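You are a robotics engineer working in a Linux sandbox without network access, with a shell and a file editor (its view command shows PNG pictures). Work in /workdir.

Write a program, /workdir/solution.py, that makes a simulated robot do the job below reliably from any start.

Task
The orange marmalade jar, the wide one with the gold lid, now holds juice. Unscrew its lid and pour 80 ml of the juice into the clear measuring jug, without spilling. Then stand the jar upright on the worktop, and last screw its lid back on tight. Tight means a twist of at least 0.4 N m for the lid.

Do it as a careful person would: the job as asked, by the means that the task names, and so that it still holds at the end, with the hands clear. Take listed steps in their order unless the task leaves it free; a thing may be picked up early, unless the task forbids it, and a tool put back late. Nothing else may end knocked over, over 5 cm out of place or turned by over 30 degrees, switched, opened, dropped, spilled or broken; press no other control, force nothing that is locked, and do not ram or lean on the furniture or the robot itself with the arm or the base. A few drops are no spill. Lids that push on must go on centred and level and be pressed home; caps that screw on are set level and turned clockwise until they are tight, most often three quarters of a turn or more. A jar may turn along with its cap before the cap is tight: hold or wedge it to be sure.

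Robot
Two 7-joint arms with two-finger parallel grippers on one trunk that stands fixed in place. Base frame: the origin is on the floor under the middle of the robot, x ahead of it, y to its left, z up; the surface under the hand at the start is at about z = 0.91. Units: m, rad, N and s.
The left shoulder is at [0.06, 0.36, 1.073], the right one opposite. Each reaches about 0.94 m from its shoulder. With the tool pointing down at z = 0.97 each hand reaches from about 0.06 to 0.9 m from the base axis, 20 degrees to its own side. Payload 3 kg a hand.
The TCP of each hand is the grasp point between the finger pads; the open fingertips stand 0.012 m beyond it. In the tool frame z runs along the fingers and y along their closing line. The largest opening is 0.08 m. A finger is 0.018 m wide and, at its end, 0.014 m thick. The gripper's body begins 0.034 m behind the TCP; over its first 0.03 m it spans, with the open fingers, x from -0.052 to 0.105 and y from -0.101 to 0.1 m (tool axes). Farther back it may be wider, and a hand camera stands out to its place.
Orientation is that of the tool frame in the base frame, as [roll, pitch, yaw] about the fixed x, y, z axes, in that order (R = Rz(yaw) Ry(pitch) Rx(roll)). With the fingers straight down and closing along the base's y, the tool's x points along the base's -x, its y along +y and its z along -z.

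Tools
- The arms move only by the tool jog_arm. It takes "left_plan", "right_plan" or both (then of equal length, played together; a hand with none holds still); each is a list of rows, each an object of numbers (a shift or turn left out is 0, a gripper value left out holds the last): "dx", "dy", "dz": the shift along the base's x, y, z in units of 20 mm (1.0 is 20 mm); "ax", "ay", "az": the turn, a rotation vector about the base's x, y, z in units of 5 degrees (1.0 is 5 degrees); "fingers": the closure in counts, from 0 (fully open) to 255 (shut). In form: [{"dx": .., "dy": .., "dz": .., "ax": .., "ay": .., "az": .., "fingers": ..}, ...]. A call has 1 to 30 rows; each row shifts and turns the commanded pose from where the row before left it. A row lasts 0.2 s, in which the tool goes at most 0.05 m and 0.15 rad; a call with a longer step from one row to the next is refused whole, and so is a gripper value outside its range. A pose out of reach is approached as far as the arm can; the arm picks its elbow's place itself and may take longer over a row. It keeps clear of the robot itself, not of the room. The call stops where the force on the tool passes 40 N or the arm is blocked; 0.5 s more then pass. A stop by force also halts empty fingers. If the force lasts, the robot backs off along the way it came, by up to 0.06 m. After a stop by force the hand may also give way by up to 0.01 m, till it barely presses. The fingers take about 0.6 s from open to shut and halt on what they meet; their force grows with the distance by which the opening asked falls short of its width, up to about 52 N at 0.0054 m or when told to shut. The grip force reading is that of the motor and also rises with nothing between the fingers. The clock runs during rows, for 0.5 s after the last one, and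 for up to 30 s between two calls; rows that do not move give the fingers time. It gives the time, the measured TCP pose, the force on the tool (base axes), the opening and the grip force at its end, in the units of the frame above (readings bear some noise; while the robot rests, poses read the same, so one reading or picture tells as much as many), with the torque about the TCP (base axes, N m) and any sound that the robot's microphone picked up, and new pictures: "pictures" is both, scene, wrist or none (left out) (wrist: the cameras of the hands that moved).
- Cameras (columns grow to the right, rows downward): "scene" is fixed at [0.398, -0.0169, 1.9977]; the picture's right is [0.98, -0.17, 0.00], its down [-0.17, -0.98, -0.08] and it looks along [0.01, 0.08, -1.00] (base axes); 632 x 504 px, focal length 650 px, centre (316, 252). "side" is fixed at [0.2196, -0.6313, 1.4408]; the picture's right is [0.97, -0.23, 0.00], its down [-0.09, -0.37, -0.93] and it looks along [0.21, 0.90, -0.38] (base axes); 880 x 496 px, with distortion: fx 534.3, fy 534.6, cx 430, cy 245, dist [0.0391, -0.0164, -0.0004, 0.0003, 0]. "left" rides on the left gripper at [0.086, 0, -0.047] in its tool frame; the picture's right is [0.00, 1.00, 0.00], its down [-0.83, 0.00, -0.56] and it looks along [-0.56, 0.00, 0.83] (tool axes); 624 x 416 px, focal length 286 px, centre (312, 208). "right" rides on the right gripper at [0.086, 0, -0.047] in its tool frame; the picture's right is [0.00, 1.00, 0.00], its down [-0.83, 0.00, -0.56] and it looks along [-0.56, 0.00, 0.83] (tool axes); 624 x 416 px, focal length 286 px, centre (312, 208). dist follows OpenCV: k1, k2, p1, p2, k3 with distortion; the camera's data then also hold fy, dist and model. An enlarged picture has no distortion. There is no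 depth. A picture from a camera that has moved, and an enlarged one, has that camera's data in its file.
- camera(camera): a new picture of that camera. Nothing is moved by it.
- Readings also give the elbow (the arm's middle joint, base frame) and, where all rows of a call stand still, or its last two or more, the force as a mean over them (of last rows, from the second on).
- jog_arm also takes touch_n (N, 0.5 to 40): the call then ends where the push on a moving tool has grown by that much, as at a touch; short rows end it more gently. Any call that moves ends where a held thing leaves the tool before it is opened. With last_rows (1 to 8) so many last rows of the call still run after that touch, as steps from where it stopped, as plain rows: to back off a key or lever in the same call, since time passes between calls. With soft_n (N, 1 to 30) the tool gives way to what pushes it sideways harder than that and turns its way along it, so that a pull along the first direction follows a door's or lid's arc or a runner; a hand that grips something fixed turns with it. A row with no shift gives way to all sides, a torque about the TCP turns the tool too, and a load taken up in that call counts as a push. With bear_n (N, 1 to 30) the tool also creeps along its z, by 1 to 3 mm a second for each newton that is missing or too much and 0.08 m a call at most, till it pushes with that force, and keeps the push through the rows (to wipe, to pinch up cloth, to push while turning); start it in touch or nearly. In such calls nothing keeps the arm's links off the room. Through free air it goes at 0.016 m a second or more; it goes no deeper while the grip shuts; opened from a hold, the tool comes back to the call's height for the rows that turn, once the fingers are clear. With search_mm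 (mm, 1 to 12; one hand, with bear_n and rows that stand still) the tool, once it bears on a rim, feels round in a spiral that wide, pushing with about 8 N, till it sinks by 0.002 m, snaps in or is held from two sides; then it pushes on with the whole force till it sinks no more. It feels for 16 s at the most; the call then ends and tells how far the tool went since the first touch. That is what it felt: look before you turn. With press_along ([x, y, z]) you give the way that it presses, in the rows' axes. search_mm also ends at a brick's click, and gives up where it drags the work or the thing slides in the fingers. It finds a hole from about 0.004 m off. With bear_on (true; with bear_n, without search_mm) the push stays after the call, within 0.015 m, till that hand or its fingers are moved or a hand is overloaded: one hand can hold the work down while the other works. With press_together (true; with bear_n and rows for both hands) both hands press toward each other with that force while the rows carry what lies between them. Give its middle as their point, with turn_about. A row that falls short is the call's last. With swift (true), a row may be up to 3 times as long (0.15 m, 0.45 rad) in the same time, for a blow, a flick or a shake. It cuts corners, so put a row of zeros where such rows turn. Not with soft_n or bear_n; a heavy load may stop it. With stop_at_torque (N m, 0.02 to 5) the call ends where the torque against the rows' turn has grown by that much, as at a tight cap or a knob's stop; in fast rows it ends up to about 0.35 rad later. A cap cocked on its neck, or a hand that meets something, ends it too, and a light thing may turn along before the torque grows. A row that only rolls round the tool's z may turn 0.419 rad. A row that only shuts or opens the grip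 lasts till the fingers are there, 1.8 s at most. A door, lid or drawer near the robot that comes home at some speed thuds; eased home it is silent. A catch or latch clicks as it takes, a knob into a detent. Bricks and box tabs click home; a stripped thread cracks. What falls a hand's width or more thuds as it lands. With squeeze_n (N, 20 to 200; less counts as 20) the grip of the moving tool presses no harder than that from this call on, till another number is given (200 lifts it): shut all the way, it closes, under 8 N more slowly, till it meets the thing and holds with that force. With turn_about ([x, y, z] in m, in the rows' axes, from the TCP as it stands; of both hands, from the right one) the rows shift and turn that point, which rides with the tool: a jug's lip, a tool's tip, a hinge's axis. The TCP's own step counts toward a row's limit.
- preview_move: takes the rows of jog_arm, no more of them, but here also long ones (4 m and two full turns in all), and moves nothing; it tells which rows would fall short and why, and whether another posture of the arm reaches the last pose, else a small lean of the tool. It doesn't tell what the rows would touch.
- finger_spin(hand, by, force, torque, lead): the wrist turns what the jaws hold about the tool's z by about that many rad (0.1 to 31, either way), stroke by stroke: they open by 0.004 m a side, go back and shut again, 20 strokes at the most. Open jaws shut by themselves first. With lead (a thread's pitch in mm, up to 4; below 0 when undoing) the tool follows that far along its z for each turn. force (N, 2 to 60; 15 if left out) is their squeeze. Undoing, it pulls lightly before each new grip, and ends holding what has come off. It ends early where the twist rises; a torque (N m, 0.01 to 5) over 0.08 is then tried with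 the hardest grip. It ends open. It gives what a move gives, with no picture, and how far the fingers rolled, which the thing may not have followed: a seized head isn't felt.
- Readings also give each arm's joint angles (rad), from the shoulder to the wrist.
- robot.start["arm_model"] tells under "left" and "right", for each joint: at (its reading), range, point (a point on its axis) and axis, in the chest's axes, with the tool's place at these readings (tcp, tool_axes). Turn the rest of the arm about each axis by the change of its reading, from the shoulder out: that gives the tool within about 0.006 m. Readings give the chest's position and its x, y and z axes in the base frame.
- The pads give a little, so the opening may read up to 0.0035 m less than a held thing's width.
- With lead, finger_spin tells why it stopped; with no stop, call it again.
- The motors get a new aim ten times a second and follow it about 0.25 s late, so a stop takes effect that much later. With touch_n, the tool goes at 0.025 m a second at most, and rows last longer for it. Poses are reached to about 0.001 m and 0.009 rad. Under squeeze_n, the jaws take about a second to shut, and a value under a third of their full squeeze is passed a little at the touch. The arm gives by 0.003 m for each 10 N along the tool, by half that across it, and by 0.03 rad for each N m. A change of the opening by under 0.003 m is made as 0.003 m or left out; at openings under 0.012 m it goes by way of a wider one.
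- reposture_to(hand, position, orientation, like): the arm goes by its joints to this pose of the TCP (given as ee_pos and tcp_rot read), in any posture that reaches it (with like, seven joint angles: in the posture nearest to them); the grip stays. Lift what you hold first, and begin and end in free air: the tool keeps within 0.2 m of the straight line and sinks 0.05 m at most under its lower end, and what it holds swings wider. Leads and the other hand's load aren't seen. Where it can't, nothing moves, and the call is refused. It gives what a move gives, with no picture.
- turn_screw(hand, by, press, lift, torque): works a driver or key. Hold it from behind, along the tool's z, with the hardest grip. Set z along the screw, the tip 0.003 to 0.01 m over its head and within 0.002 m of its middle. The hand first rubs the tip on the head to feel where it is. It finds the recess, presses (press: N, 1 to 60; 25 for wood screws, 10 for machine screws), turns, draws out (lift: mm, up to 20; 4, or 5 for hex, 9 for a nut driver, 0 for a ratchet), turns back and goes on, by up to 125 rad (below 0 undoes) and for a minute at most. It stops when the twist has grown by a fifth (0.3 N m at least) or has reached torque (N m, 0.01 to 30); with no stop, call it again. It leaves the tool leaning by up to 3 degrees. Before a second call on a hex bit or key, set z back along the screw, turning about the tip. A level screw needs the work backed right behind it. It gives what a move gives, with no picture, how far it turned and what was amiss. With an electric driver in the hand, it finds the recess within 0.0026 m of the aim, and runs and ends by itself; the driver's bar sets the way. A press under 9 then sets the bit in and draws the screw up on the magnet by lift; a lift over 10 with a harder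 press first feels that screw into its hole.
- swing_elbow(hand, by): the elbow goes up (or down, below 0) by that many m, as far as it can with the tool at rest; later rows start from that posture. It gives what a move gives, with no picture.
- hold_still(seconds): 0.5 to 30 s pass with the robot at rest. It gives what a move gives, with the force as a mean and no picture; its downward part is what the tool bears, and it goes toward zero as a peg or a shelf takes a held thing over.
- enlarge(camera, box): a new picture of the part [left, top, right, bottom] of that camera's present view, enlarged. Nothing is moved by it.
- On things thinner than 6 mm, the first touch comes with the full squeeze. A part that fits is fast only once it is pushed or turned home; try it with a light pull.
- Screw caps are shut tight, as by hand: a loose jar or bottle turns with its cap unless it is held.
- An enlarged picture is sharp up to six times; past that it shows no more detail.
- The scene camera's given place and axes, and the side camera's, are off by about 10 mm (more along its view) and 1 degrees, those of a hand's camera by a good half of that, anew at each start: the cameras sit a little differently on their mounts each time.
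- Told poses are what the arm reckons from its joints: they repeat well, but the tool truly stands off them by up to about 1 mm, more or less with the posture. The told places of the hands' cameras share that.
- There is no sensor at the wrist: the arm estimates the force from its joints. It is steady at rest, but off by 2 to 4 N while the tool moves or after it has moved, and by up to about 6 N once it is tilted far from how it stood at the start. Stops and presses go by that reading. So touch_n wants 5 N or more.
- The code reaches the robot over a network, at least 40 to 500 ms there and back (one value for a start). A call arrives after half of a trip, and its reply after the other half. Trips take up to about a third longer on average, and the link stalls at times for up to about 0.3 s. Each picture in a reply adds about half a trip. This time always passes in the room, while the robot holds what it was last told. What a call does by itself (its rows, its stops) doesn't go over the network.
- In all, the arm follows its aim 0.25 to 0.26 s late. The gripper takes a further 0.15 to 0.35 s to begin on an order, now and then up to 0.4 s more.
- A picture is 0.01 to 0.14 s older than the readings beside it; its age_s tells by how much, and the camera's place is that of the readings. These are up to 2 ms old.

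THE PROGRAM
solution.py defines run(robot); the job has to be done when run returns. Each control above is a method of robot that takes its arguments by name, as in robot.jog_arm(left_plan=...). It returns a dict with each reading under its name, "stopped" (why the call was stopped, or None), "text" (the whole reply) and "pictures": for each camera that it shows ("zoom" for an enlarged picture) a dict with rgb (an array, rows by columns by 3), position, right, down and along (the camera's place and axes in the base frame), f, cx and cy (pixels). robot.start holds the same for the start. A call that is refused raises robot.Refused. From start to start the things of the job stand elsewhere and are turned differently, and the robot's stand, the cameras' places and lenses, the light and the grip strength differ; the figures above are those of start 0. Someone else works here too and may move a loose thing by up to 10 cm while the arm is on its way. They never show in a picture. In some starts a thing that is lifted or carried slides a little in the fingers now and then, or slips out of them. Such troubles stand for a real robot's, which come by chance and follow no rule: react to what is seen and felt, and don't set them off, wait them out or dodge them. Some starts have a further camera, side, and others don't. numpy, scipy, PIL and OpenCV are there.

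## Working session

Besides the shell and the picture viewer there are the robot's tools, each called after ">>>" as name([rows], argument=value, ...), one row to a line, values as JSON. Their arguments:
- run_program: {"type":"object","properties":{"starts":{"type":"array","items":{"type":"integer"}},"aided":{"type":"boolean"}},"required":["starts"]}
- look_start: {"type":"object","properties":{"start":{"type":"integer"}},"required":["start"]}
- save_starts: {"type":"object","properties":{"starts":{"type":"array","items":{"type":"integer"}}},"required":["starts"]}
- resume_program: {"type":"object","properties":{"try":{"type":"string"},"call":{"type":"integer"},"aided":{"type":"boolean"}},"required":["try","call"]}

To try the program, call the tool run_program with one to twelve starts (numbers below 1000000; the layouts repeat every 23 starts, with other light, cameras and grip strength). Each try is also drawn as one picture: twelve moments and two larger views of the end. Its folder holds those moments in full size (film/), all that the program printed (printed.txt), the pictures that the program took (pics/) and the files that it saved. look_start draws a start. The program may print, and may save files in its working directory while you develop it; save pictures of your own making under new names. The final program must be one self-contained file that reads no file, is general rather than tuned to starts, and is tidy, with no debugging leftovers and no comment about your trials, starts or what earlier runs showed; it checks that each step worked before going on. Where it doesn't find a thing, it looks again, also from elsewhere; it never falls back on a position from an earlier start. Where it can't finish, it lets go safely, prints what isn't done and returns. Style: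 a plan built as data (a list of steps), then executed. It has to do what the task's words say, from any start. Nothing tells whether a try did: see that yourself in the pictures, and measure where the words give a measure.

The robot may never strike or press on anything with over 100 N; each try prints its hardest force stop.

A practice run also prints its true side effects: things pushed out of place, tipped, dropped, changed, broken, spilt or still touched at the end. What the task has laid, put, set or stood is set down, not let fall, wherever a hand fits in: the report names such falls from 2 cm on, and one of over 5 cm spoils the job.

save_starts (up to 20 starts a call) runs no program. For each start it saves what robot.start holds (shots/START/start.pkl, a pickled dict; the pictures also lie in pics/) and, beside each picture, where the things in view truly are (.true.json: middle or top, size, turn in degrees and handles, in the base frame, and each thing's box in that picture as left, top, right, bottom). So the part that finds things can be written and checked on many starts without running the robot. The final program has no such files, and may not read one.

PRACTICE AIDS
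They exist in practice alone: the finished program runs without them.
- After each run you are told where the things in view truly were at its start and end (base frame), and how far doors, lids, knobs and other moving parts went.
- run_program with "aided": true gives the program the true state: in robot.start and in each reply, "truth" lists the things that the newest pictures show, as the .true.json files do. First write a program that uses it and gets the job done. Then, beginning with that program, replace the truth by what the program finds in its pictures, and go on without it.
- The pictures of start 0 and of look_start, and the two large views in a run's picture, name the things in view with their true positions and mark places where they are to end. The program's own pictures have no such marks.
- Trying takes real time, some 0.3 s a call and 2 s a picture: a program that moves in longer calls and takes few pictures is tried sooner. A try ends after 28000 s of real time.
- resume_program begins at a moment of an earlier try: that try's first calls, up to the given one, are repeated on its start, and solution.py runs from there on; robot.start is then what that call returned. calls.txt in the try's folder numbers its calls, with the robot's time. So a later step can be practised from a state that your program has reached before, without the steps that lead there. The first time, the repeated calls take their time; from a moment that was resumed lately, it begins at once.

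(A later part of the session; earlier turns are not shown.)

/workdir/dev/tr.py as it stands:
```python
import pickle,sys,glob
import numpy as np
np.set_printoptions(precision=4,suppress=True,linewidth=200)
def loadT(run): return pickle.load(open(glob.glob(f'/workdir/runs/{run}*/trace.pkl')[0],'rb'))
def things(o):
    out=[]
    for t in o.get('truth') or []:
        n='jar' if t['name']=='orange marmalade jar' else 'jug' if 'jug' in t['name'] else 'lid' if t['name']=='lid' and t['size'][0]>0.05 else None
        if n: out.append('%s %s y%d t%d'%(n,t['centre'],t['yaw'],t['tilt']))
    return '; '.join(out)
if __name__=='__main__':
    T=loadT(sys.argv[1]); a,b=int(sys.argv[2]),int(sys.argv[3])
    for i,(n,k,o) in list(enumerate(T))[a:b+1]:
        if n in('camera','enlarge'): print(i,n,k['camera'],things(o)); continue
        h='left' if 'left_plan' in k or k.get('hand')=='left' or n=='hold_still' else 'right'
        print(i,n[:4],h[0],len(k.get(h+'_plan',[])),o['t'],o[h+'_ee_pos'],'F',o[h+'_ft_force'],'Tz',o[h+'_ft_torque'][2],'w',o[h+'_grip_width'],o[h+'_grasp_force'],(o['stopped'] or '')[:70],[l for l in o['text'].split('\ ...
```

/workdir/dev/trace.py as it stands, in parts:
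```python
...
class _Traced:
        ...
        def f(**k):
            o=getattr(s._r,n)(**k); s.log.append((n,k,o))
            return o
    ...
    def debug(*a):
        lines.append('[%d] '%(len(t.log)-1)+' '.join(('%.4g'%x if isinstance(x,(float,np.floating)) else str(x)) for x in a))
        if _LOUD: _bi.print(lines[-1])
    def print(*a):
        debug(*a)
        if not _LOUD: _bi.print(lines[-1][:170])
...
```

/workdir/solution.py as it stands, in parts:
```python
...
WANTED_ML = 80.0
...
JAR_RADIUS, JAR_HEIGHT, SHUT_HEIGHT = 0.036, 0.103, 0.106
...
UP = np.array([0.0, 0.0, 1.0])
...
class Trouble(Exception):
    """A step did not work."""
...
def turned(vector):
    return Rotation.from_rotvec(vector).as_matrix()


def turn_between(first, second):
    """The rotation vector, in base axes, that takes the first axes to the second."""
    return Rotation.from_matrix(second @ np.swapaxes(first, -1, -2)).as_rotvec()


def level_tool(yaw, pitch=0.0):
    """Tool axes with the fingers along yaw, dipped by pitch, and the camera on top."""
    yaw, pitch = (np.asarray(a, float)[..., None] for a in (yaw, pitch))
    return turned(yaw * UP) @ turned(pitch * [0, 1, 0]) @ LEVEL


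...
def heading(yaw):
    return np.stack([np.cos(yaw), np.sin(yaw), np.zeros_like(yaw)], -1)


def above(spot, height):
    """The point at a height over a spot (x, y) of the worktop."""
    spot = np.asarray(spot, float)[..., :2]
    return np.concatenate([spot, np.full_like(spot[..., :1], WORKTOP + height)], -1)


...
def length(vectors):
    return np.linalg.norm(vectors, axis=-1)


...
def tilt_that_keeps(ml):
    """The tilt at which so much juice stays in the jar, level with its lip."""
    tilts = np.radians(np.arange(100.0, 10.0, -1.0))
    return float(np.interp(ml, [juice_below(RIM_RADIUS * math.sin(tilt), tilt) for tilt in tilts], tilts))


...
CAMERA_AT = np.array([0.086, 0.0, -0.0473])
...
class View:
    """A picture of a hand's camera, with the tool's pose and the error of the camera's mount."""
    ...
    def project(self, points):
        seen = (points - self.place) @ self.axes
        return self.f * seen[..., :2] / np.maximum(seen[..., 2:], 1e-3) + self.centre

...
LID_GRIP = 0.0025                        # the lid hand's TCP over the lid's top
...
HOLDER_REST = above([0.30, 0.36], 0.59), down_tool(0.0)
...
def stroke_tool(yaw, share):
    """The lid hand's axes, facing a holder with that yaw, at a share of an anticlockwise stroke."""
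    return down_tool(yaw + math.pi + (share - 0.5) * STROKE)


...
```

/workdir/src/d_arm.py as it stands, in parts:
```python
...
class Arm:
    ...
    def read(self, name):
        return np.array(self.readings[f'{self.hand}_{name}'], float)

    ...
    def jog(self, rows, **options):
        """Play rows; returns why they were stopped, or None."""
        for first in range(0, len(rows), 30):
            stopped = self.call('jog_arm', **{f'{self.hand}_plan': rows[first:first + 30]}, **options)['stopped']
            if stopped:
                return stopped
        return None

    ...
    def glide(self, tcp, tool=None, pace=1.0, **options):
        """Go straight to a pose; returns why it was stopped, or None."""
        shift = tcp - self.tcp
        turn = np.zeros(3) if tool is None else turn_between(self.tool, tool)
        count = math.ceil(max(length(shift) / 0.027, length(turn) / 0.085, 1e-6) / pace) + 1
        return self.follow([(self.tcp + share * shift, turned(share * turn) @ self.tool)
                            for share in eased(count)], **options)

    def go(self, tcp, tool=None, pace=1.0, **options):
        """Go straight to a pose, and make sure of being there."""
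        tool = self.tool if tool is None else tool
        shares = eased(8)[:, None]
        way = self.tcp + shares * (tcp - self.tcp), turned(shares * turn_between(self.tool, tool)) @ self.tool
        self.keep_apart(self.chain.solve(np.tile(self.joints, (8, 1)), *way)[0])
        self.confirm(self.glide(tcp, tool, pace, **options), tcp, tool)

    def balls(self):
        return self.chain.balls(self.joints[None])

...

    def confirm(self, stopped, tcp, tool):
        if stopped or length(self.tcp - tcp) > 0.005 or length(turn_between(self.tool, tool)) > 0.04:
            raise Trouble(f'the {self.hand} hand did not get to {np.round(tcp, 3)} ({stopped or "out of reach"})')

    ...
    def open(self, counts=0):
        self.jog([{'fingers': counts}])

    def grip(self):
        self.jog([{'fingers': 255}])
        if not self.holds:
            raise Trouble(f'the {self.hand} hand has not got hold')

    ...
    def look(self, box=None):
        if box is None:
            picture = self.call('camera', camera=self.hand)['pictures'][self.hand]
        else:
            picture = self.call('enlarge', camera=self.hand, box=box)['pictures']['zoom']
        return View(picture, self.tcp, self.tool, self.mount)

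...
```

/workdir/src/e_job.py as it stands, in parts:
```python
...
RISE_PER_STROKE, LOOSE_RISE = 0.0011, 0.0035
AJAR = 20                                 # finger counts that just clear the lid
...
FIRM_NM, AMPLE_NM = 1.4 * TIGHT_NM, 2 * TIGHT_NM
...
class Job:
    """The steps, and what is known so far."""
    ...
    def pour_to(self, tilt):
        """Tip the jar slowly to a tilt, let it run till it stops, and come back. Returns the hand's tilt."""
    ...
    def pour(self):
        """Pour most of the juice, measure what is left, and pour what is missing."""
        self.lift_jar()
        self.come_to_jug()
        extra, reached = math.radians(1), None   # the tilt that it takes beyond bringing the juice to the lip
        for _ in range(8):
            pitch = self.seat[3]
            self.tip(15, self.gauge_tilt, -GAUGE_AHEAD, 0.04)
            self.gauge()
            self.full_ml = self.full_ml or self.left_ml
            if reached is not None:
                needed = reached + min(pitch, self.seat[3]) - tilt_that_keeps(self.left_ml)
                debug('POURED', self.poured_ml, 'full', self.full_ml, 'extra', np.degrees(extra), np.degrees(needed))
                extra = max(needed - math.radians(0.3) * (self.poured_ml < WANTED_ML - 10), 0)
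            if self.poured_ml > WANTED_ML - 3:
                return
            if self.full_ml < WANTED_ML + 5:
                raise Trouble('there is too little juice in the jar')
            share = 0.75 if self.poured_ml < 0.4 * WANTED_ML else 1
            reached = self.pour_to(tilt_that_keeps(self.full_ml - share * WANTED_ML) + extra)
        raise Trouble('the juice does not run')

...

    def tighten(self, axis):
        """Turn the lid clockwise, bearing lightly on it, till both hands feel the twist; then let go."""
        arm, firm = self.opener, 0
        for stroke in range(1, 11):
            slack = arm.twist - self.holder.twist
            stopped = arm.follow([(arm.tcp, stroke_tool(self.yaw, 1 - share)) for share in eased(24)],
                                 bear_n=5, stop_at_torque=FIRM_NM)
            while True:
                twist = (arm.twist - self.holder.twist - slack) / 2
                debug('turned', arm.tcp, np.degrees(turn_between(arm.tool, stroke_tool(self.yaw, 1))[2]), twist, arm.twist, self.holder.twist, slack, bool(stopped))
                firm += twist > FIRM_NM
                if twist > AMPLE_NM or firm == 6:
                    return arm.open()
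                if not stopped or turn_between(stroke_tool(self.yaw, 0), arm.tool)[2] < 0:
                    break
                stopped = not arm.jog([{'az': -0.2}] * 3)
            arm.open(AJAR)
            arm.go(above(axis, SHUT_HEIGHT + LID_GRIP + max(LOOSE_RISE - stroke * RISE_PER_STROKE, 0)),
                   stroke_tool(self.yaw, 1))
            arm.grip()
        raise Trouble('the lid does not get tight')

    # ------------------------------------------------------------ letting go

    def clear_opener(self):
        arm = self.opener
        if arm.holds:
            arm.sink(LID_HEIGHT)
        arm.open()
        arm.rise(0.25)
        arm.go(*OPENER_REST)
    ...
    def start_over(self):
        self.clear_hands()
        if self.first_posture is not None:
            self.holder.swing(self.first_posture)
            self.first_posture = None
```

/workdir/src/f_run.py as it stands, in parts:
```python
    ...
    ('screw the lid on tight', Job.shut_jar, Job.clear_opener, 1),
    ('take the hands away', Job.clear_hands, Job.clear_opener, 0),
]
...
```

>>> run_program(starts=[20,6,16,10,5,8], aided=true)

```text
start 20: the program ran to its end; ended at 383 s after 171 calls; force stops 1, the hardest at 40 N; side effects: none; picture: runs/028_start20/film.png
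truly, at the start (base frame, m): orange marmalade jar middle [0.28, 0.031, 0.961], turned -65.0 degrees; measuring jug middle [0.403, 0.379, 0.982], turned 15.0 degrees; main worktop top [0.69, 0.186, 0.91], turned 90.0 degrees; lid middle [0.28, 0.031, 1.009], turned -65.0 degrees; lid middle [0.565, -0.243, 1.004], turned 110.0 degrees
truly, at the end (base frame, m): orange marmalade jar middle [0.302, 0.029, 0.961], turned -74.0 degrees; measuring jug middle [0.403, 0.379, 0.982], turned 15.0 degrees; main worktop top [0.69, 0.186, 0.91], turned 90.0 degrees; lid middle [0.302, 0.029, 1.009], turned 21.0 degrees; front right burner knob middle [0.567, -0.515, 0.926], turned to 230.0 degrees (shut 0.0, open 245.0); lid middle [0.565, -0.243, 1.004], turned 110.0 degrees; blender plug middle [0.58, 0.247, 0.978], turned 0.0 degrees; back right burner knob middle [0.567, -0.615, 0.926], turned to 0.0 degrees (shut 0.0, open 245.0)
truly, parts that move: blender rotor turns from 0 (shut) to 360 (open) degrees: 0 at the start, 0 to 0 on the way, 0 at the end; front right burner knob turns from 0 (shut) to 245 (open) degrees: 230 at the start, 230 to 230 on the way, 230 at the end; back right burner knob turns from 0 (shut) to 245 (open) degrees: 0 at the start, 0 to 0 on the way, 0 at the end; dial turns from 0 (shut) to 355 (open) degrees: 0 at the start, 0 to 0 on the way, 0 at the end
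[164] Could not take the hands away: the right hand did not get to [0.313 0.018 1.16 ] (out of reach).
[171] Done: 79 ml poured, and the jar is shut.

start 6: the program ran to its end; ended at 405 s after 177 calls; force stops 0; side effects: none; picture: runs/028_start6/film.png
truly, at the start (base frame, m): orange marmalade jar middle [0.419, 0.163, 0.961], turned 139.0 degrees; measuring jug middle [0.343, 0.385, 0.982], turned -78.0 degrees; main worktop top [0.69, 0.236, 0.91], turned 90.0 degrees; lid middle [0.419, 0.163, 1.009], turned 139.0 degrees; lid middle [0.565, -0.105, 1.004], turned 110.0 degrees; blender plug middle [0.58, 0.297, 0.978], turned 0.0 degrees
truly, at the end (base frame, m): orange marmalade jar middle [0.421, 0.054, 0.961], turned 137.0 degrees; measuring jug middle [0.343, 0.385, 0.982], turned -78.0 degrees; main worktop top [0.69, 0.236, 0.91], turned 90.0 degrees; lid middle [0.421, 0.054, 1.01], turned -132.0 degrees; lid middle [0.565, -0.105, 1.004], turned 110.0 degrees; spice jar middle [0.565, -0.105, 0.96], turned 110.0 degrees; blender rotor middle [0.643, 0.004, 0.942], turned to 0.0 degrees (shut 0.0, open 360.0); blender plug middle [0.58, 0.297, 0.978], turned 0.0 degrees; salt shaker middle [0.65, -0.175, 0.954], turned 90.0 degrees; front right burner knob middle [0.567, -0.465, 0.926], turned to 230.0 degrees (shut 0.0, open 245.0); back right burner knob middle [0.567, -0.565, 0.926], turned to 0.0 degrees (shut 0.0, open 245.0)
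truly, parts that move: blender rotor turns from 0 (shut) to 360 (open) degrees: 0 at the start, 0 to 0 on the way, 0 at the end; front right burner knob turns from 0 (shut) to 245 (open) degrees: 230 at the start, 230 to 230 on the way, 230 at the end; dial turns from 0 (shut) to 355 (open) degrees: 0 at the start, 0 to 0 on the way, 0 at the end; back right burner knob turns from 0 (shut) to 245 (open) degrees: 0 at the start, 0 to 0 on the way, 0 at the end
[177] Done: 82 ml poured, and the jar is shut.

start 16: the program ran to its end; ended at 345 s after 154 calls; force stops 0; side effects: none; picture: runs/028_start16/film.png
truly, at the start (base frame, m): orange marmalade jar middle [0.384, -0.036, 0.961], turned 2.0 degrees; measuring jug middle [0.49, 0.178, 0.982], turned -180.0 degrees; main worktop top [0.74, 0.186, 0.91], turned 90.0 degrees; blender plug middle [0.63, 0.247, 0.978], turned 0.0 degrees; lid middle [0.615, -0.218, 1.004], turned 110.0 degrees; lid middle [0.384, -0.036, 1.009], turned 2.0 degrees; spice jar middle [0.615, -0.218, 0.96], turned 110.0 degrees
truly, at the end (base frame, m): orange marmalade jar middle [0.385, -0.032, 0.961], turned 6.0 degrees; measuring jug middle [0.49, 0.178, 0.982], turned -180.0 degrees; main worktop top [0.74, 0.186, 0.91], turned 90.0 degrees; lid middle [0.385, -0.032, 1.009], turned 90.0 degrees; lid middle [0.615, -0.218, 1.004], turned 110.0 degrees; spice jar middle [0.615, -0.218, 0.96], turned 110.0 degrees; blender rotor middle [0.693, -0.046, 0.942], turned to 0.0 degrees (shut 0.0, open 360.0); blender plug middle [0.63, 0.247, 0.978], turned 0.0 degrees; front right burner knob middle [0.617, -0.515, 0.926], turned to 230.0 degrees (shut 0.0, open 245.0)
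truly, parts that move: front right burner knob turns from 0 (shut) to 245 (open) degrees: 230 at the start, 230 to 230 on the way, 230 at the end; blender rotor turns from 0 (shut) to 360 (open) degrees: 0 at the start, 0 to 0 on the way, 0 at the end
[147] Could not screw the lid on tight: the right hand did not get to [ 0.385 -0.031  1.018] (out of reach).
[149] Giving up: the right hand did not get to [ 0.376 -0.028  1.16 ] (out of reach). Not done: screw the lid on tight; take the hands away

start 10: the program ran to its end; ended at 482 s after 200 calls; force stops 0; side effects: none; picture: runs/028_start10/film.png
truly, at the start (base frame, m): orange marmalade jar middle [0.419, -0.161, 0.961], turned -67.0 degrees; measuring jug middle [0.402, 0.183, 0.982], turned 54.0 degrees; main worktop top [0.69, 0.186, 0.91], turned 90.0 degrees; lid middle [0.674, -0.28, 1.004], turned 110.0 degrees; lid middle [0.419, -0.161, 1.009], turned -67.0 degrees; blender plug middle [0.58, 0.247, 0.978], turned 0.0 degrees; spice jar middle [0.674, -0.28, 0.96], turned 110.0 degrees; blender rotor middle [0.643, -0.046, 0.942], turned to 0.0 degrees (shut 0.0, open 360.0); salt shaker middle [0.759, -0.35, 0.954], turned 90.0 degrees
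truly, at the end (base frame, m): orange marmalade jar middle [0.36, -0.149, 0.961], turned -71.0 degrees; measuring jug middle [0.402, 0.183, 0.982], turned 54.0 degrees; main worktop top [0.69, 0.186, 0.91], turned 90.0 degrees; lid middle [0.36, -0.149, 1.01], turned 18.0 degrees; blender rotor middle [0.643, -0.046, 0.942], turned to 0.0 degrees (shut 0.0, open 360.0); lid middle [0.674, -0.28, 1.004], turned 110.0 degrees; front right burner knob middle [0.567, -0.515, 0.926], turned to 230.0 degrees (shut 0.0, open 245.0); spice jar middle [0.674, -0.28, 0.96], turned 110.0 degrees
truly, parts that move: blender rotor turns from 0 (shut) to 360 (open) degrees: 0 at the start, 0 to 0 on the way, 0 at the end; front right burner knob turns from 0 (shut) to 245 (open) degrees: 230 at the start, 230 to 230 on the way, 230 at the end; back right burner knob turns from 0 (shut) to 245 (open) degrees: 0 at the start, 0 to 0 on the way, 0 at the end
[148] Could not screw the lid on tight: the right hand did not get to [ 0.361 -0.148  1.019] (out of reach).
[200] Done: 79 ml poured, and the jar is shut.

start 5: the program ran to its end; ended at 341 s after 163 calls; force stops 0; side effects: none; picture: runs/028_start5/film.png
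truly, at the start (base frame, m): orange marmalade jar middle [0.477, -0.148, 0.961], turned -93.0 degrees; measuring jug middle [0.437, 0.065, 0.982], turned -39.0 degrees; main worktop top [0.69, 0.186, 0.91], turned 90.0 degrees; lid middle [0.565, -0.203, 1.004], turned 110.0 degrees; lid middle [0.477, -0.148, 1.009], turned -93.0 degrees; spice jar middle [0.565, -0.203, 0.96], turned 110.0 degrees; salt shaker middle [0.65, -0.273, 0.954], turned 90.0 degrees; blender plug middle [0.58, 0.247, 0.978], turned 0.0 degrees; blender rotor middle [0.643, -0.046, 0.942], turned to 0.0 degrees (shut 0.0, open 360.0); potato masher middle [0.888, -0.216, 0.939], turned 102.0 degrees
truly, at the end (base frame, m): orange marmalade jar middle [0.391, -0.144, 0.961], turned -108.0 degrees; measuring jug middle [0.437, 0.065, 0.982], turned -39.0 degrees; main worktop top [0.69, 0.186, 0.91], turned 90.0 degrees; lid middle [0.391, -0.144, 1.009], turned -19.0 degrees; lid middle [0.565, -0.203, 1.004], turned 110.0 degrees; spice jar middle [0.565, -0.203, 0.96], turned 110.0 degrees; blender rotor middle [0.643, -0.046, 0.942], turned to 0.0 degrees (shut 0.0, open 360.0); salt shaker middle [0.65, -0.273, 0.954], turned 90.0 degrees; front right burner knob middle [0.567, -0.515, 0.926], turned to 230.0 degrees (shut 0.0, open 245.0)
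truly, parts that move: blender rotor turns from 0 (shut) to 360 (open) degrees: 0 at the start, 0 to 0 on the way, 0 at the end; front right burner knob turns from 0 (shut) to 245 (open) degrees: 230 at the start, 230 to 230 on the way, 230 at the end; back right burner knob turns from 0 (shut) to 245 (open) degrees: 0 at the start, 0 to 0 on the way, 0 at the end
[155] Could not take the hands away: the right hand did not get to [ 0.385 -0.136  1.16 ] (out of reach).
[163] Done: 85 ml poured, and the jar is shut.

start 8: the program ran to its end; ended at 356 s after 175 calls; force stops 0; side effects: none; picture: runs/028_start8/film.png
truly, at the start (base frame, m): orange marmalade jar middle [0.55, -0.035, 0.961], turned 154.0 degrees; measuring jug middle [0.315, 0.3, 0.982], turned -39.0 degrees; main worktop top [0.69, 0.136, 0.91], turned 90.0 degrees; lid middle [0.55, -0.035, 1.009], turned 154.0 degrees; lid middle [0.565, -0.284, 1.004], turned 110.0 degrees; spice jar middle [0.565, -0.284, 0.96], turned 110.0 degrees; blender rotor middle [0.643, -0.096, 0.942], turned to 0.0 degrees (shut 0.0, open 360.0); blender plug middle [0.58, 0.197, 0.978], turned 0.0 degrees; salt shaker middle [0.65, -0.354, 0.954], turned 90.0 degrees
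truly, at the end (base frame, m): orange marmalade jar middle [0.48, -0.029, 0.961], turned 153.0 degrees; measuring jug middle [0.315, 0.3, 0.982], turned -39.0 degrees; main worktop top [0.69, 0.136, 0.91], turned 90.0 degrees; lid middle [0.48, -0.029, 1.009], turned -117.0 degrees; blender rotor middle [0.643, -0.096, 0.942], turned to 0.0 degrees (shut 0.0, open 360.0); blender plug middle [0.58, 0.197, 0.978], turned 0.0 degrees; lid middle [0.565, -0.284, 1.004], turned 110.0 degrees; spice jar middle [0.565, -0.284, 0.96], turned 110.0 degrees; front right burner knob middle [0.567, -0.565, 0.926], turned to 230.0 degrees (shut 0.0, open 245.0); salt shaker middle [0.65, -0.354, 0.954], turned 90.0 degrees
truly, parts that move: blender rotor turns from 0 (shut) to 360 (open) degrees: 0 at the start, 0 to 0 on the way, 0 at the end; blender button slides from 0 (shut) to 3 (open) mm: -0 at the start, -0 to -0 on the way, -0 at the end; front right burner knob turns from 0 (shut) to 245 (open) degrees: 230 at the start, 230 to 230 on the way, 230 at the end; dial turns from 0 (shut) to 355 (open) degrees: 0 at the start, 0 to 0 on the way, 0 at the end
[175] Done: 82 ml poured, and the jar is shut.
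```

```bash
cd /workdir; for s in 20 16 5 6; do echo "--- $s"; grep -E "POURED|turned|Could|shut off|loose|station|lid off" runs/028_start$s/log.txt | sed 's/  */ /g' | cut -c1-120; done; python3 dev/tr.py 028_start20 152 171; python3 dev/tr.py 028_start16 138 152
```

```text
--- 20
[8] station [0.3 0.03] 3.058
[93] POURED 53.44 full 108.4 extra 1 1.654
[102] POURED 73.27 full 108.4 extra 1.354 2.619
[111] POURED 79.1 full 108.4 extra 2.619 2.65
[114] loose lid [ 0.3921 -0.0864] 0.9505 0.8333
[138] lid off by [ 3.2028 -1.4176 -0.7028] 0.6528
[148] turned [0.3035 0.0286 1.0213] 89.94 -0.095 -0.01 -0.56 0.74 False
[152] turned [0.3039 0.0294 1.0189] 89.94 0.07 0.09 -0.57 0.52 False
[156] turned [0.3025 0.0296 1.0172] 88.45 0.655 0.8 -1.19 0.68 False
[160] turned [0.3087 0.0239 1.0168] 88.45 0.825 1 -1.12 0.47 False
[162] shut off by [-2.5058 0.6178 1.3175] 0.9028
[164] Could not take the hands away: the right hand did not get to [0.313 0.018 1.16 ] (out of reach).
--- 16
[8] station [ 0.382 -0.0347] -7.785
[78] POURED 50.07 full 120.7 extra 1 2.422
[87] POURED 74.68 full 120.7 extra 2.122 3.3
[96] POURED 81.78 full 120.7 extra 3.3 2.663
[99] loose lid [ 0.418 -0.1765] 0.9761 1
[123] lid off by [ 0.3225 -2.3234 -0.5069] 0.75
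[133] turned [ 0.3854 -0.0309 1.0208] 89.93 -0.14 0.02 -0.36 0.66 False
[137] turned [ 0.3854 -0.0312 1.0171] 89.58 0.15 0.04 -0.77 0.51 False
[141] turned [ 0.3848 -0.0306 1.0173] 88.61 0.705 0.77 -1.29 0.65 False
[145] turned [ 0.3898 -0.0377 1.0165] 88.72 0.73 1.16 -1.03 0.73 False
[147] Could not screw the lid on tight: the right hand did not get to [ 0.385 -0.031 1.018] (out of reach).
--- 5
[8] station [ 0.39 -0.15] -0.09995
[93] POURED 51.54 full 156.8 extra 1 2.674
[102] POURED 84.89 full 156.8 extra 2.374 1.729
[105] loose lid [ 0.4489 -0.2866] 0.9907 1
[129] lid off by [ 1.4925 0.6694 -0.0176] 0.8194
[139] turned [ 0.3887 -0.1432 1.0211] 89.88 0.005 -0.01 0.3 -0.32 False
[143] turned [ 0.3886 -0.1428 1.0174] 89.71 0.095 0.04 0.23 -0.38 False
[147] turned [ 0.3886 -0.1436 1.017 ] 88.39 0.665 0.68 -0.7 0.05 False
[151] turned [ 0.3865 -0.1389 1.015 ] 87.7 1.01 1.19 -1.03 0.2 False
[153] shut off by [ 5.6658 -0.0092 0.3163] 0.7639
[155] Could not take the hands away: the right hand did not get to [ 0.385 -0.136 1.16 ] (out of reach).
--- 6
[8] station [0.42 0.06] 3.196
[93] POURED 56.23 full 129.7 extra 1 1.757
[102] POURED 65.62 full 129.7 extra 1.457 2.452
[111] POURED 72.61 full 129.7 extra 2.152 2.226
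[120] POURED 82.06 full 129.7 extra 2.226 2.026
[123] loose lid [ 0.392 -0.1084] 0.9521 1
[147] lid off by [ 2.3862 0.7535 -1.3118] 0.75
[157] turned [0.4201 0.0552 1.0209] 89.68 0.125 0.07 -0.05 -0.13 False
[161] turned [0.42 0.055 1.0164] 90.14 0.01 -0.23 -0.15 -0.1 False
[165] turned [0.4202 0.0552 1.0159] 80.45 -0.08 -0.18 0.11 -0.13 True
[166] turned [0.4201 0.0549 1.0159] 82.17 0.54 0.5 -0.45 -0.13 True
[167] turned [0.4198 0.0549 1.0158] 85.09 0.69 0.63 -0.62 -0.13 True
[168] turned [0.4198 0.0549 1.0158] 88.3 0.775 0.61 -0.81 -0.13 True
[169] turned [0.4197 0.055 1.0158] 91.28 0.845 0.68 -0.88 -0.13 True
[171] shut off by [ 0.4741 -0.3164 -0.1061] 0.7639
152 jog_ r 24 332.2 [0.3039, 0.0294, 1.0189] F [0.5, -4.9, 4.8] Tz 0.09 w 0.0591 49.2  
153 jog_ r 1 333.9 [0.3042, 0.0299, 1.0188] F [1.4, 0.6, -0.3] Tz 0.08 w 0.0742 0.1  
154 jog_ r 20 338.6 [0.3021, 0.0309, 1.0182] F [1.9, -1.3, -0.3] Tz 0.05 w 0.0742 0.0  
155 jog_ r 1 340.4 [0.3028, 0.0303, 1.0182] F [2.3, -2.0, -0.1] Tz 0.07 w 0.0602 48.9  
156 jog_ r 24 346.7 [0.3025, 0.0296, 1.0172] F [3.3, -7.8, 4.4] Tz 0.8 w 0.0602 49.0  
157 jog_ r 1 348.8 [0.303, 0.0289, 1.0173] F [2.8, -2.1, -0.6] Tz 0.06 w 0.0742 0.2  
158 jog_ r 20 353.5 [0.3026, 0.0317, 1.0168] F [0.4, -2.2, -0.3] Tz -0.03 w 0.0742 0.1  
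159 jog_ r 1 355.3 [0.3026, 0.0312, 1.0168] F [1.9, -4.9, 1.8] Tz -0.03 w 0.0597 48.7  
160 jog_ r 24 360.8 [0.3087, 0.0239, 1.0168] F [18.8, -28.5, 7.2] Tz 1.0 w 0.0551 44.2  
161 jog_ r 1 364.0 [0.3129, 0.0184, 1.0161] F [2.6, 0.1, 0.5] Tz 0.08 w 0.0797 0.1  
162 camera left jar [0.301, 0.029, 0.962] y-74 t2; jug [0.403, 0.379, 0.982] y15 t0; lid [0.3, 0.03, 1.01] y21 t2
163 jog_ r 1 365.4 [0.3129, 0.0184, 1.0161] F [2.7, 0.1, 0.5] Tz 0.08 w 0.0797 0.1  
164 jog_ r 12 368.5 [0.3022, 0.0322, 1.1605] F [0.5, 0.0, 0.0] Tz -0.13 w 0.0797 0.0  
165 jog_ r 1 369.4 [0.3022, 0.0321, 1.1603] F [0.5, -0.2, 0.0] Tz -0.13 w 0.0797 0.1  
166 jog_ r 21 374.3 [0.3799, -0.4804, 1.3002] F [0.7, 0.0, 0.6] Tz -0.03 w 0.0797 0.0  
167 jog_ r 1 375.2 [0.3799, -0.4803, 1.3002] F [0.8, -0.2, 0.5] Tz -0.03 w 0.0797 0.0  
168 jog_ r 2 376.3 [0.3801, -0.4802, 1.3001] F [1.0, -0.3, 0.4] Tz 0.02 w 0.0797 0.0  
169 jog_ l 1 377.7 [0.2962, 0.0294, 0.9665] F [1.3, 2.7, -1.2] Tz -0.5 w 0.0794 0.2  
170 jog_ l 6 379.6 [0.2398, 0.0259, 0.9668] F [2.3, 1.6, -2.7] Tz -0.44 w 0.0794 0.2  
171 jog_ l 14 383.1 [0.24, 0.0262, 1.1366] F [-0.2, 1.0, -3.2] Tz -0.47 w 0.0794 0.0  
138 jog_ r 1 292.1 [0.3853, -0.0316, 1.017] F [1.0, -0.4, -0.4] Tz -0.05 w 0.0733 0.0  
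139 jog_ r 20 296.7 [0.3853, -0.0291, 1.0183] F [0.0, 0.2, 0.2] Tz 0.03 w 0.0733 0.0  
140 jog_ r 1 298.4 [0.3852, -0.0296, 1.0183] F [2.3, -1.9, -0.4] Tz 0.03 w 0.0602 53.6  
141 jog_ r 24 305.7 [0.3848, -0.0306, 1.0173] F [-2.5, -4.8, 3.8] Tz 0.77 w 0.0602 53.5  
142 jog_ r 1 307.8 [0.3848, -0.0316, 1.0169] F [0.5, 0.0, -0.5] Tz -0.04 w 0.0739 0.1  
143 jog_ r 20 312.4 [0.3851, -0.0284, 1.0168] F [0.1, 0.9, -0.1] Tz -0.02 w 0.0739 0.0  
144 jog_ r 1 313.9 [0.3858, -0.0289, 1.0168] F [2.5, -3.1, 0.0] Tz 0.1 w 0.0602 54.1  
145 jog_ r 24 319.7 [0.3898, -0.0377, 1.0165] F [10.0, -30.5, 3.8] Tz 1.16 w 0.055 49.5  
146 jog_ r 1 322.4 [0.394, -0.0449, 1.0157] F [0.0, -0.2, -0.4] Tz 0.02 w 0.0736 0.1  
147 jog_ r 20 327.0 [0.3765, -0.0218, 1.0182] F [-0.6, -25.2, 4.2] Tz -0.7 w 0.0755 9.5  
148 jog_ r 1 329.4 [0.3765, -0.0277, 1.0166] F [-0.5, 0.2, 0.2] Tz 0.11 w 0.08 0.1  
149 jog_ r 12 332.4 [0.3758, -0.0141, 1.1621] F [0.0, 0.2, 0.1] Tz -0.04 w 0.08 0.1  
150 jog_ r 1 333.2 [0.3759, -0.014, 1.1618] F [0.2, 0.4, 0.0] Tz -0.04 w 0.08 0.0  
151 jog_ r 27 339.2 [0.3802, -0.4805, 1.3002] F [-0.4, 1.0, -1.0] Tz -0.03 w 0.08 0.0  
152 jog_ l 1 340.1 [0.3751, -0.0311, 0.9666] F [-1.1, 5.7, -0.2] Tz -0.53 w 0.08 0.1  
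```

```bash
cd /workdir; python3 - <<'E'
import sys; sys.path.insert(0,'dev')
from tr import *
T=loadT('028_start20')
for i,(n,k,o) in enumerate(T):
    if o.get('stopped'): print(i,n,o['stopped'][:200])
for i in (156,160,161,164): print(i,[l for l in T[i][2]['text'].split('\n') if not l.startswith(('left_','right_','chest'))], T[i][2]['right_tcp_rot'],T[i][2]['right_joint angles'])
E
python3 dev/tr.py 028_start20 138 147
```

```text
19 jog_arm stopped in row 13 (right hand): the force on the tool changed by as much as was asked; the commanded pose now lies on the row's line, as far along as the tool got
63 jog_arm stopped in row 16 (right hand): the force on the tool changed by as much as was asked; the commanded pose now lies on the row's line, as far along as the tool got
64 jog_arm stopped in row 4 (right hand): the force on the tool changed by as much as was asked; the commanded pose now lies on the row's line, as far along as the tool got
121 jog_arm stopped in row 13 (left hand): the force on the tool changed by as much as was asked; the commanded pose now lies on the row's line, as far along as the tool got
140 jog_arm stopped in row 10 (left hand): the force on the tool passed its limit at 40 N (the readings are from after the stop); the commanded pose is now the measured one
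156 ['t: 346.7', "right joints allow a turn about the tool's z of: [3.491, -2.269]", 'stops so far: 1, the hardest at 40 N'] [3.139, 0.0, -0.705] [1.161, -0.197, -0.145, 2.438, -0.037, 0.901, -1.395]
160 ['t: 360.8', "right joints allow a turn about the tool's z of: [3.491, -2.269]", 'stops so far: 1, the hardest at 40 N'] [3.129, -0.004, -0.705] [1.087, -0.195, -0.089, 2.436, -0.024, 0.913, -1.422]
161 ['t: 364.0', "right joints allow a turn about the tool's z of: [3.491, -2.269]", 'stops so far: 1, the hardest at 40 N'] [3.138, -0.012, -0.695] [1.079, -0.206, -0.093, 2.45, -0.038, 0.901, -1.435]
164 ['t: 368.5', "right joints allow a turn about the tool's z of: [4.014, -2.443]", 'stops so far: 1, the hardest at 40 N'] [-3.14, 0.005, -0.734] [1.073, -0.314, -0.051, 2.176, -0.01, 1.276, -1.381]
138 camera left jar [0.303, 0.029, 0.962] y-72 t0; jug [0.403, 0.379, 0.982] y15 t0; lid [0.305, 0.029, 1.028] y-67 t0
139 jog_ r 2 301.3 [0.3022, 0.0307, 1.0389] F [2.1, 0.1, 0.2] Tz 0.09 w 0.0602 48.9  
140 jog_ r 18 304.0 [0.3026, 0.03, 1.0237] F [2.6, 0.0, -0.5] Tz 0.06 w 0.0602 49.0 stopped in row 10 (left hand): the force on the tool passed its limit  
141 jog_ r 1 305.2 [0.3026, 0.0299, 1.0237] F [2.4, 0.9, -0.1] Tz 0.05 w 0.0799 0.1  
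142 jog_ r 4 306.8 [0.3028, 0.0299, 1.0558] F [1.8, 0.8, -0.5] Tz 0.05 w 0.0799 0.0  
143 jog_ r 2 307.9 [0.3048, 0.0304, 1.0593] F [1.4, 1.2, 0.0] Tz 0.05 w 0.0799 0.0  
144 camera right jar [0.302, 0.029, 0.962] y-72 t0; jug [0.403, 0.379, 0.982] y15 t0; lid [0.302, 0.029, 1.013] y-67 t0
145 jog_ r 2 309.4 [0.3028, 0.0303, 1.0446] F [0.5, 0.9, -0.1] Tz 0.04 w 0.0799 0.1  
146 jog_ r 2 311.0 [0.3035, 0.0297, 1.022] F [0.5, -0.7, 2.4] Tz 0.13 w 0.0799 0.0  
147 jog_ r 1 312.9 [0.3037, 0.0296, 1.0221] F [-1.1, 0.6, 2.0] Tz 0.04 w 0.0602 49.4  
```

```bash
cd /workdir; python3 - <<'E'
def sub(p,old,new):
    s=open(p).read(); assert s.count(old)>=1,(p,old[:60]); open(p,'w').write(s.replace(old,new))
def between(p,a,b,new):
    s=open(p).read(); i=s.index(a); j=s.index(b,i) if b else len(s); open(p,'w').write(s[:i]+new+s[j:])
J='src/e_job.py'
between(J,'    def tighten','    # ------------------------------------------------------------ letting go','''    def tighten(self, axis):
        """Turn the lid clockwise in steps, small ones once it bites, till both hands feel the twist; then let go."""
        arm, biting, firm = self.opener, False, 0
        for stroke in range(1, 11):
            slack = arm.twist - self.holder.twist
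            while (left := turn_between(stroke_tool(self.yaw, 0), arm.tool)[2]) > math.radians(2):
                if biting:
                    arm.jog([{'az': -0.2}] * 3)
                else:
                    rows = [{'az': -min(math.degrees(left), 15) / 20}] * 4
                    biting = bool(arm.jog(rows, bear_n=5, stop_at_torque=FIRM_NM))
                twist = (arm.twist - self.holder.twist - slack) / 2
                debug('turned', arm.tcp, np.degrees(left), twist, arm.twist, self.holder.twist, biting)
                biting = biting or twist > 0.5 * FIRM_NM
                firm += twist > FIRM_NM
                if twist > AMPLE_NM or firm == 6:
                    return arm.open()
            arm.open(AJAR)
            arm.go(above(axis, SHUT_HEIGHT + LID_GRIP + max(LOOSE_RISE - stroke * RISE_PER_STROKE, 0)),
                   stroke_tool(self.yaw, 1))
            arm.grip()
        raise Trouble('the lid does not get tight')

''')
sub(J,'''            share = 0.75 if self.poured_ml < 0.4 * WANTED_ML else 1
            reached = self.pour_to(tilt_that_keeps(self.full_ml - share * WANTED_ML) + extra)''','''            missing = WANTED_ML - self.poured_ml
            reached = self.pour_to(tilt_that_keeps(self.left_ml - max(0.8 * missing, min(missing, 8))) + extra)''')
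sub(J,"extra = max(needed - math.radians(0.3) * (self.poured_ml < WANTED_ML - 10), 0)","extra = max(needed, 0)")
sub(J,"if self.poured_ml > WANTED_ML - 3:","if self.poured_ml > WANTED_ML - 2.5:")
A='src/d_arm.py'
sub(A,'''        self.confirm(self.glide(tcp, tool, pace, **options), tcp, tool)
''','''        stopped = self.glide(tcp, tool, pace, **options)
        if not stopped and not self.is_at(tcp, tool):
            stopped = self.glide(tcp, tool, pace, **options)
        self.confirm(stopped, tcp, tool)
''')
sub(A,'''    def confirm(self, stopped, tcp, tool):
        if stopped or length(self.tcp - tcp) > 0.005 or length(turn_between(self.tool, tool)) > 0.04:
''','''    def is_at(self, tcp, tool):
        return length(self.tcp - tcp) < 0.005 and length(turn_between(self.tool, tool)) < 0.04

    def confirm(self, stopped, tcp, tool):
        if stopped or not self.is_at(tcp, tool):
''')
E
cat > dev/audit.py <<'E'

def audit(job):
    jug=job.room.jug; best=None
    yaws=np.radians(np.arange(-180,180,10.))
    for arm in (job.opener,):
      for dist in (0.2,0.26,0.32):
        R=level_tool(yaws,math.radians(50))@turned([0,0,math.pi]); tcp=above(jug,0.06)-dist*heading(yaws)-R@CAMERA_AT
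        turn=turn_between(arm.tool,R); top=tcp+0.2*UP
        poses=[(arm.tcp+s*(top-arm.tcp),turned(s*turn)@arm.tool) for s in (.25,.5,.75,1)]+[(tcp+0.1*UP,R),(tcp,R)]
        glass=np.array([[[*above(job.jar,h),0.045] for h in (0.025,0.05,0.08)]])
        o=np.hstack([*arm.other.balls(),glass])
        post,ease=job.room.ease(arm.chain,np.tile(arm.joints,(len(yaws),1)),poses,(o,o))
        d=job.jar-jug; side=abs(heading(yaws)[:,0]*d[1]-heading(yaws)[:,1]*d[0]); behind=heading(yaws)[:,:2]@d>0
        ease=np.minimum(ease,np.where(behind|(length(d)>dist+.05),9,(side-0.06)/0.03))
        k=ease.argmax(); sc=min(ease[k],0.8)-dist
        if best is None or sc>best[0]: best=(sc,ease[k],arm,tcp[k],R[k],dist)
    _,ease,arm,tcp,R,dist=best
    debug('audit',ease,tcp,dist)
    if ease<0.25: return
    arm.go(tcp+0.2*UP,R); arm.go(tcp,R,pace=0.6)
    v=View(dict(rgb=np.zeros((4,4,3)),f=286,cx=312,cy=208),arm.tcp,arm.tool,arm.mount)
    u,w=v.project(above(jug,0.022)); h=int(286*0.075/dist); z=arm.look([int(u-h),int(w-h*2/3),int(u+h),int(w+h*2/3)])
    _pk.dump((z.rgb.astype(np.uint8),z.f,z.centre,z.place,z.axes,jug,job.poured_ml),open('audit.pkl','wb'))
    arm.go(tcp+0.2*UP,R)
_clear=Job.clear_hands
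def _final(job):
    _clear(job)
    try:
        job.start_over(); job.holder.go(*HOLDER_REST); audit(job)
    except Trouble as t: debug('audit failed',t)
E
sed 's/Job.clear_hands, Job.clear_opener/_final, Job.clear_opener/' src/f_run.py > /tmp/f.py
cat > dev/build_audit.sh <<'E'
#!/bin/bash
cd /workdir; sed 's/Job.clear_hands, Job.clear_opener/_final, Job.clear_opener/' src/f_run.py > /tmp/f.py
cat src/[a-e]_*.py dev/audit.py /tmp/f.py dev/trace.py > solution.py; echo "_LOUD=False" >> solution.py; python3 -m py_compile solution.py
E
chmod +x dev/build_audit.sh; dev/build_audit.sh
```

```text
(no output)
```

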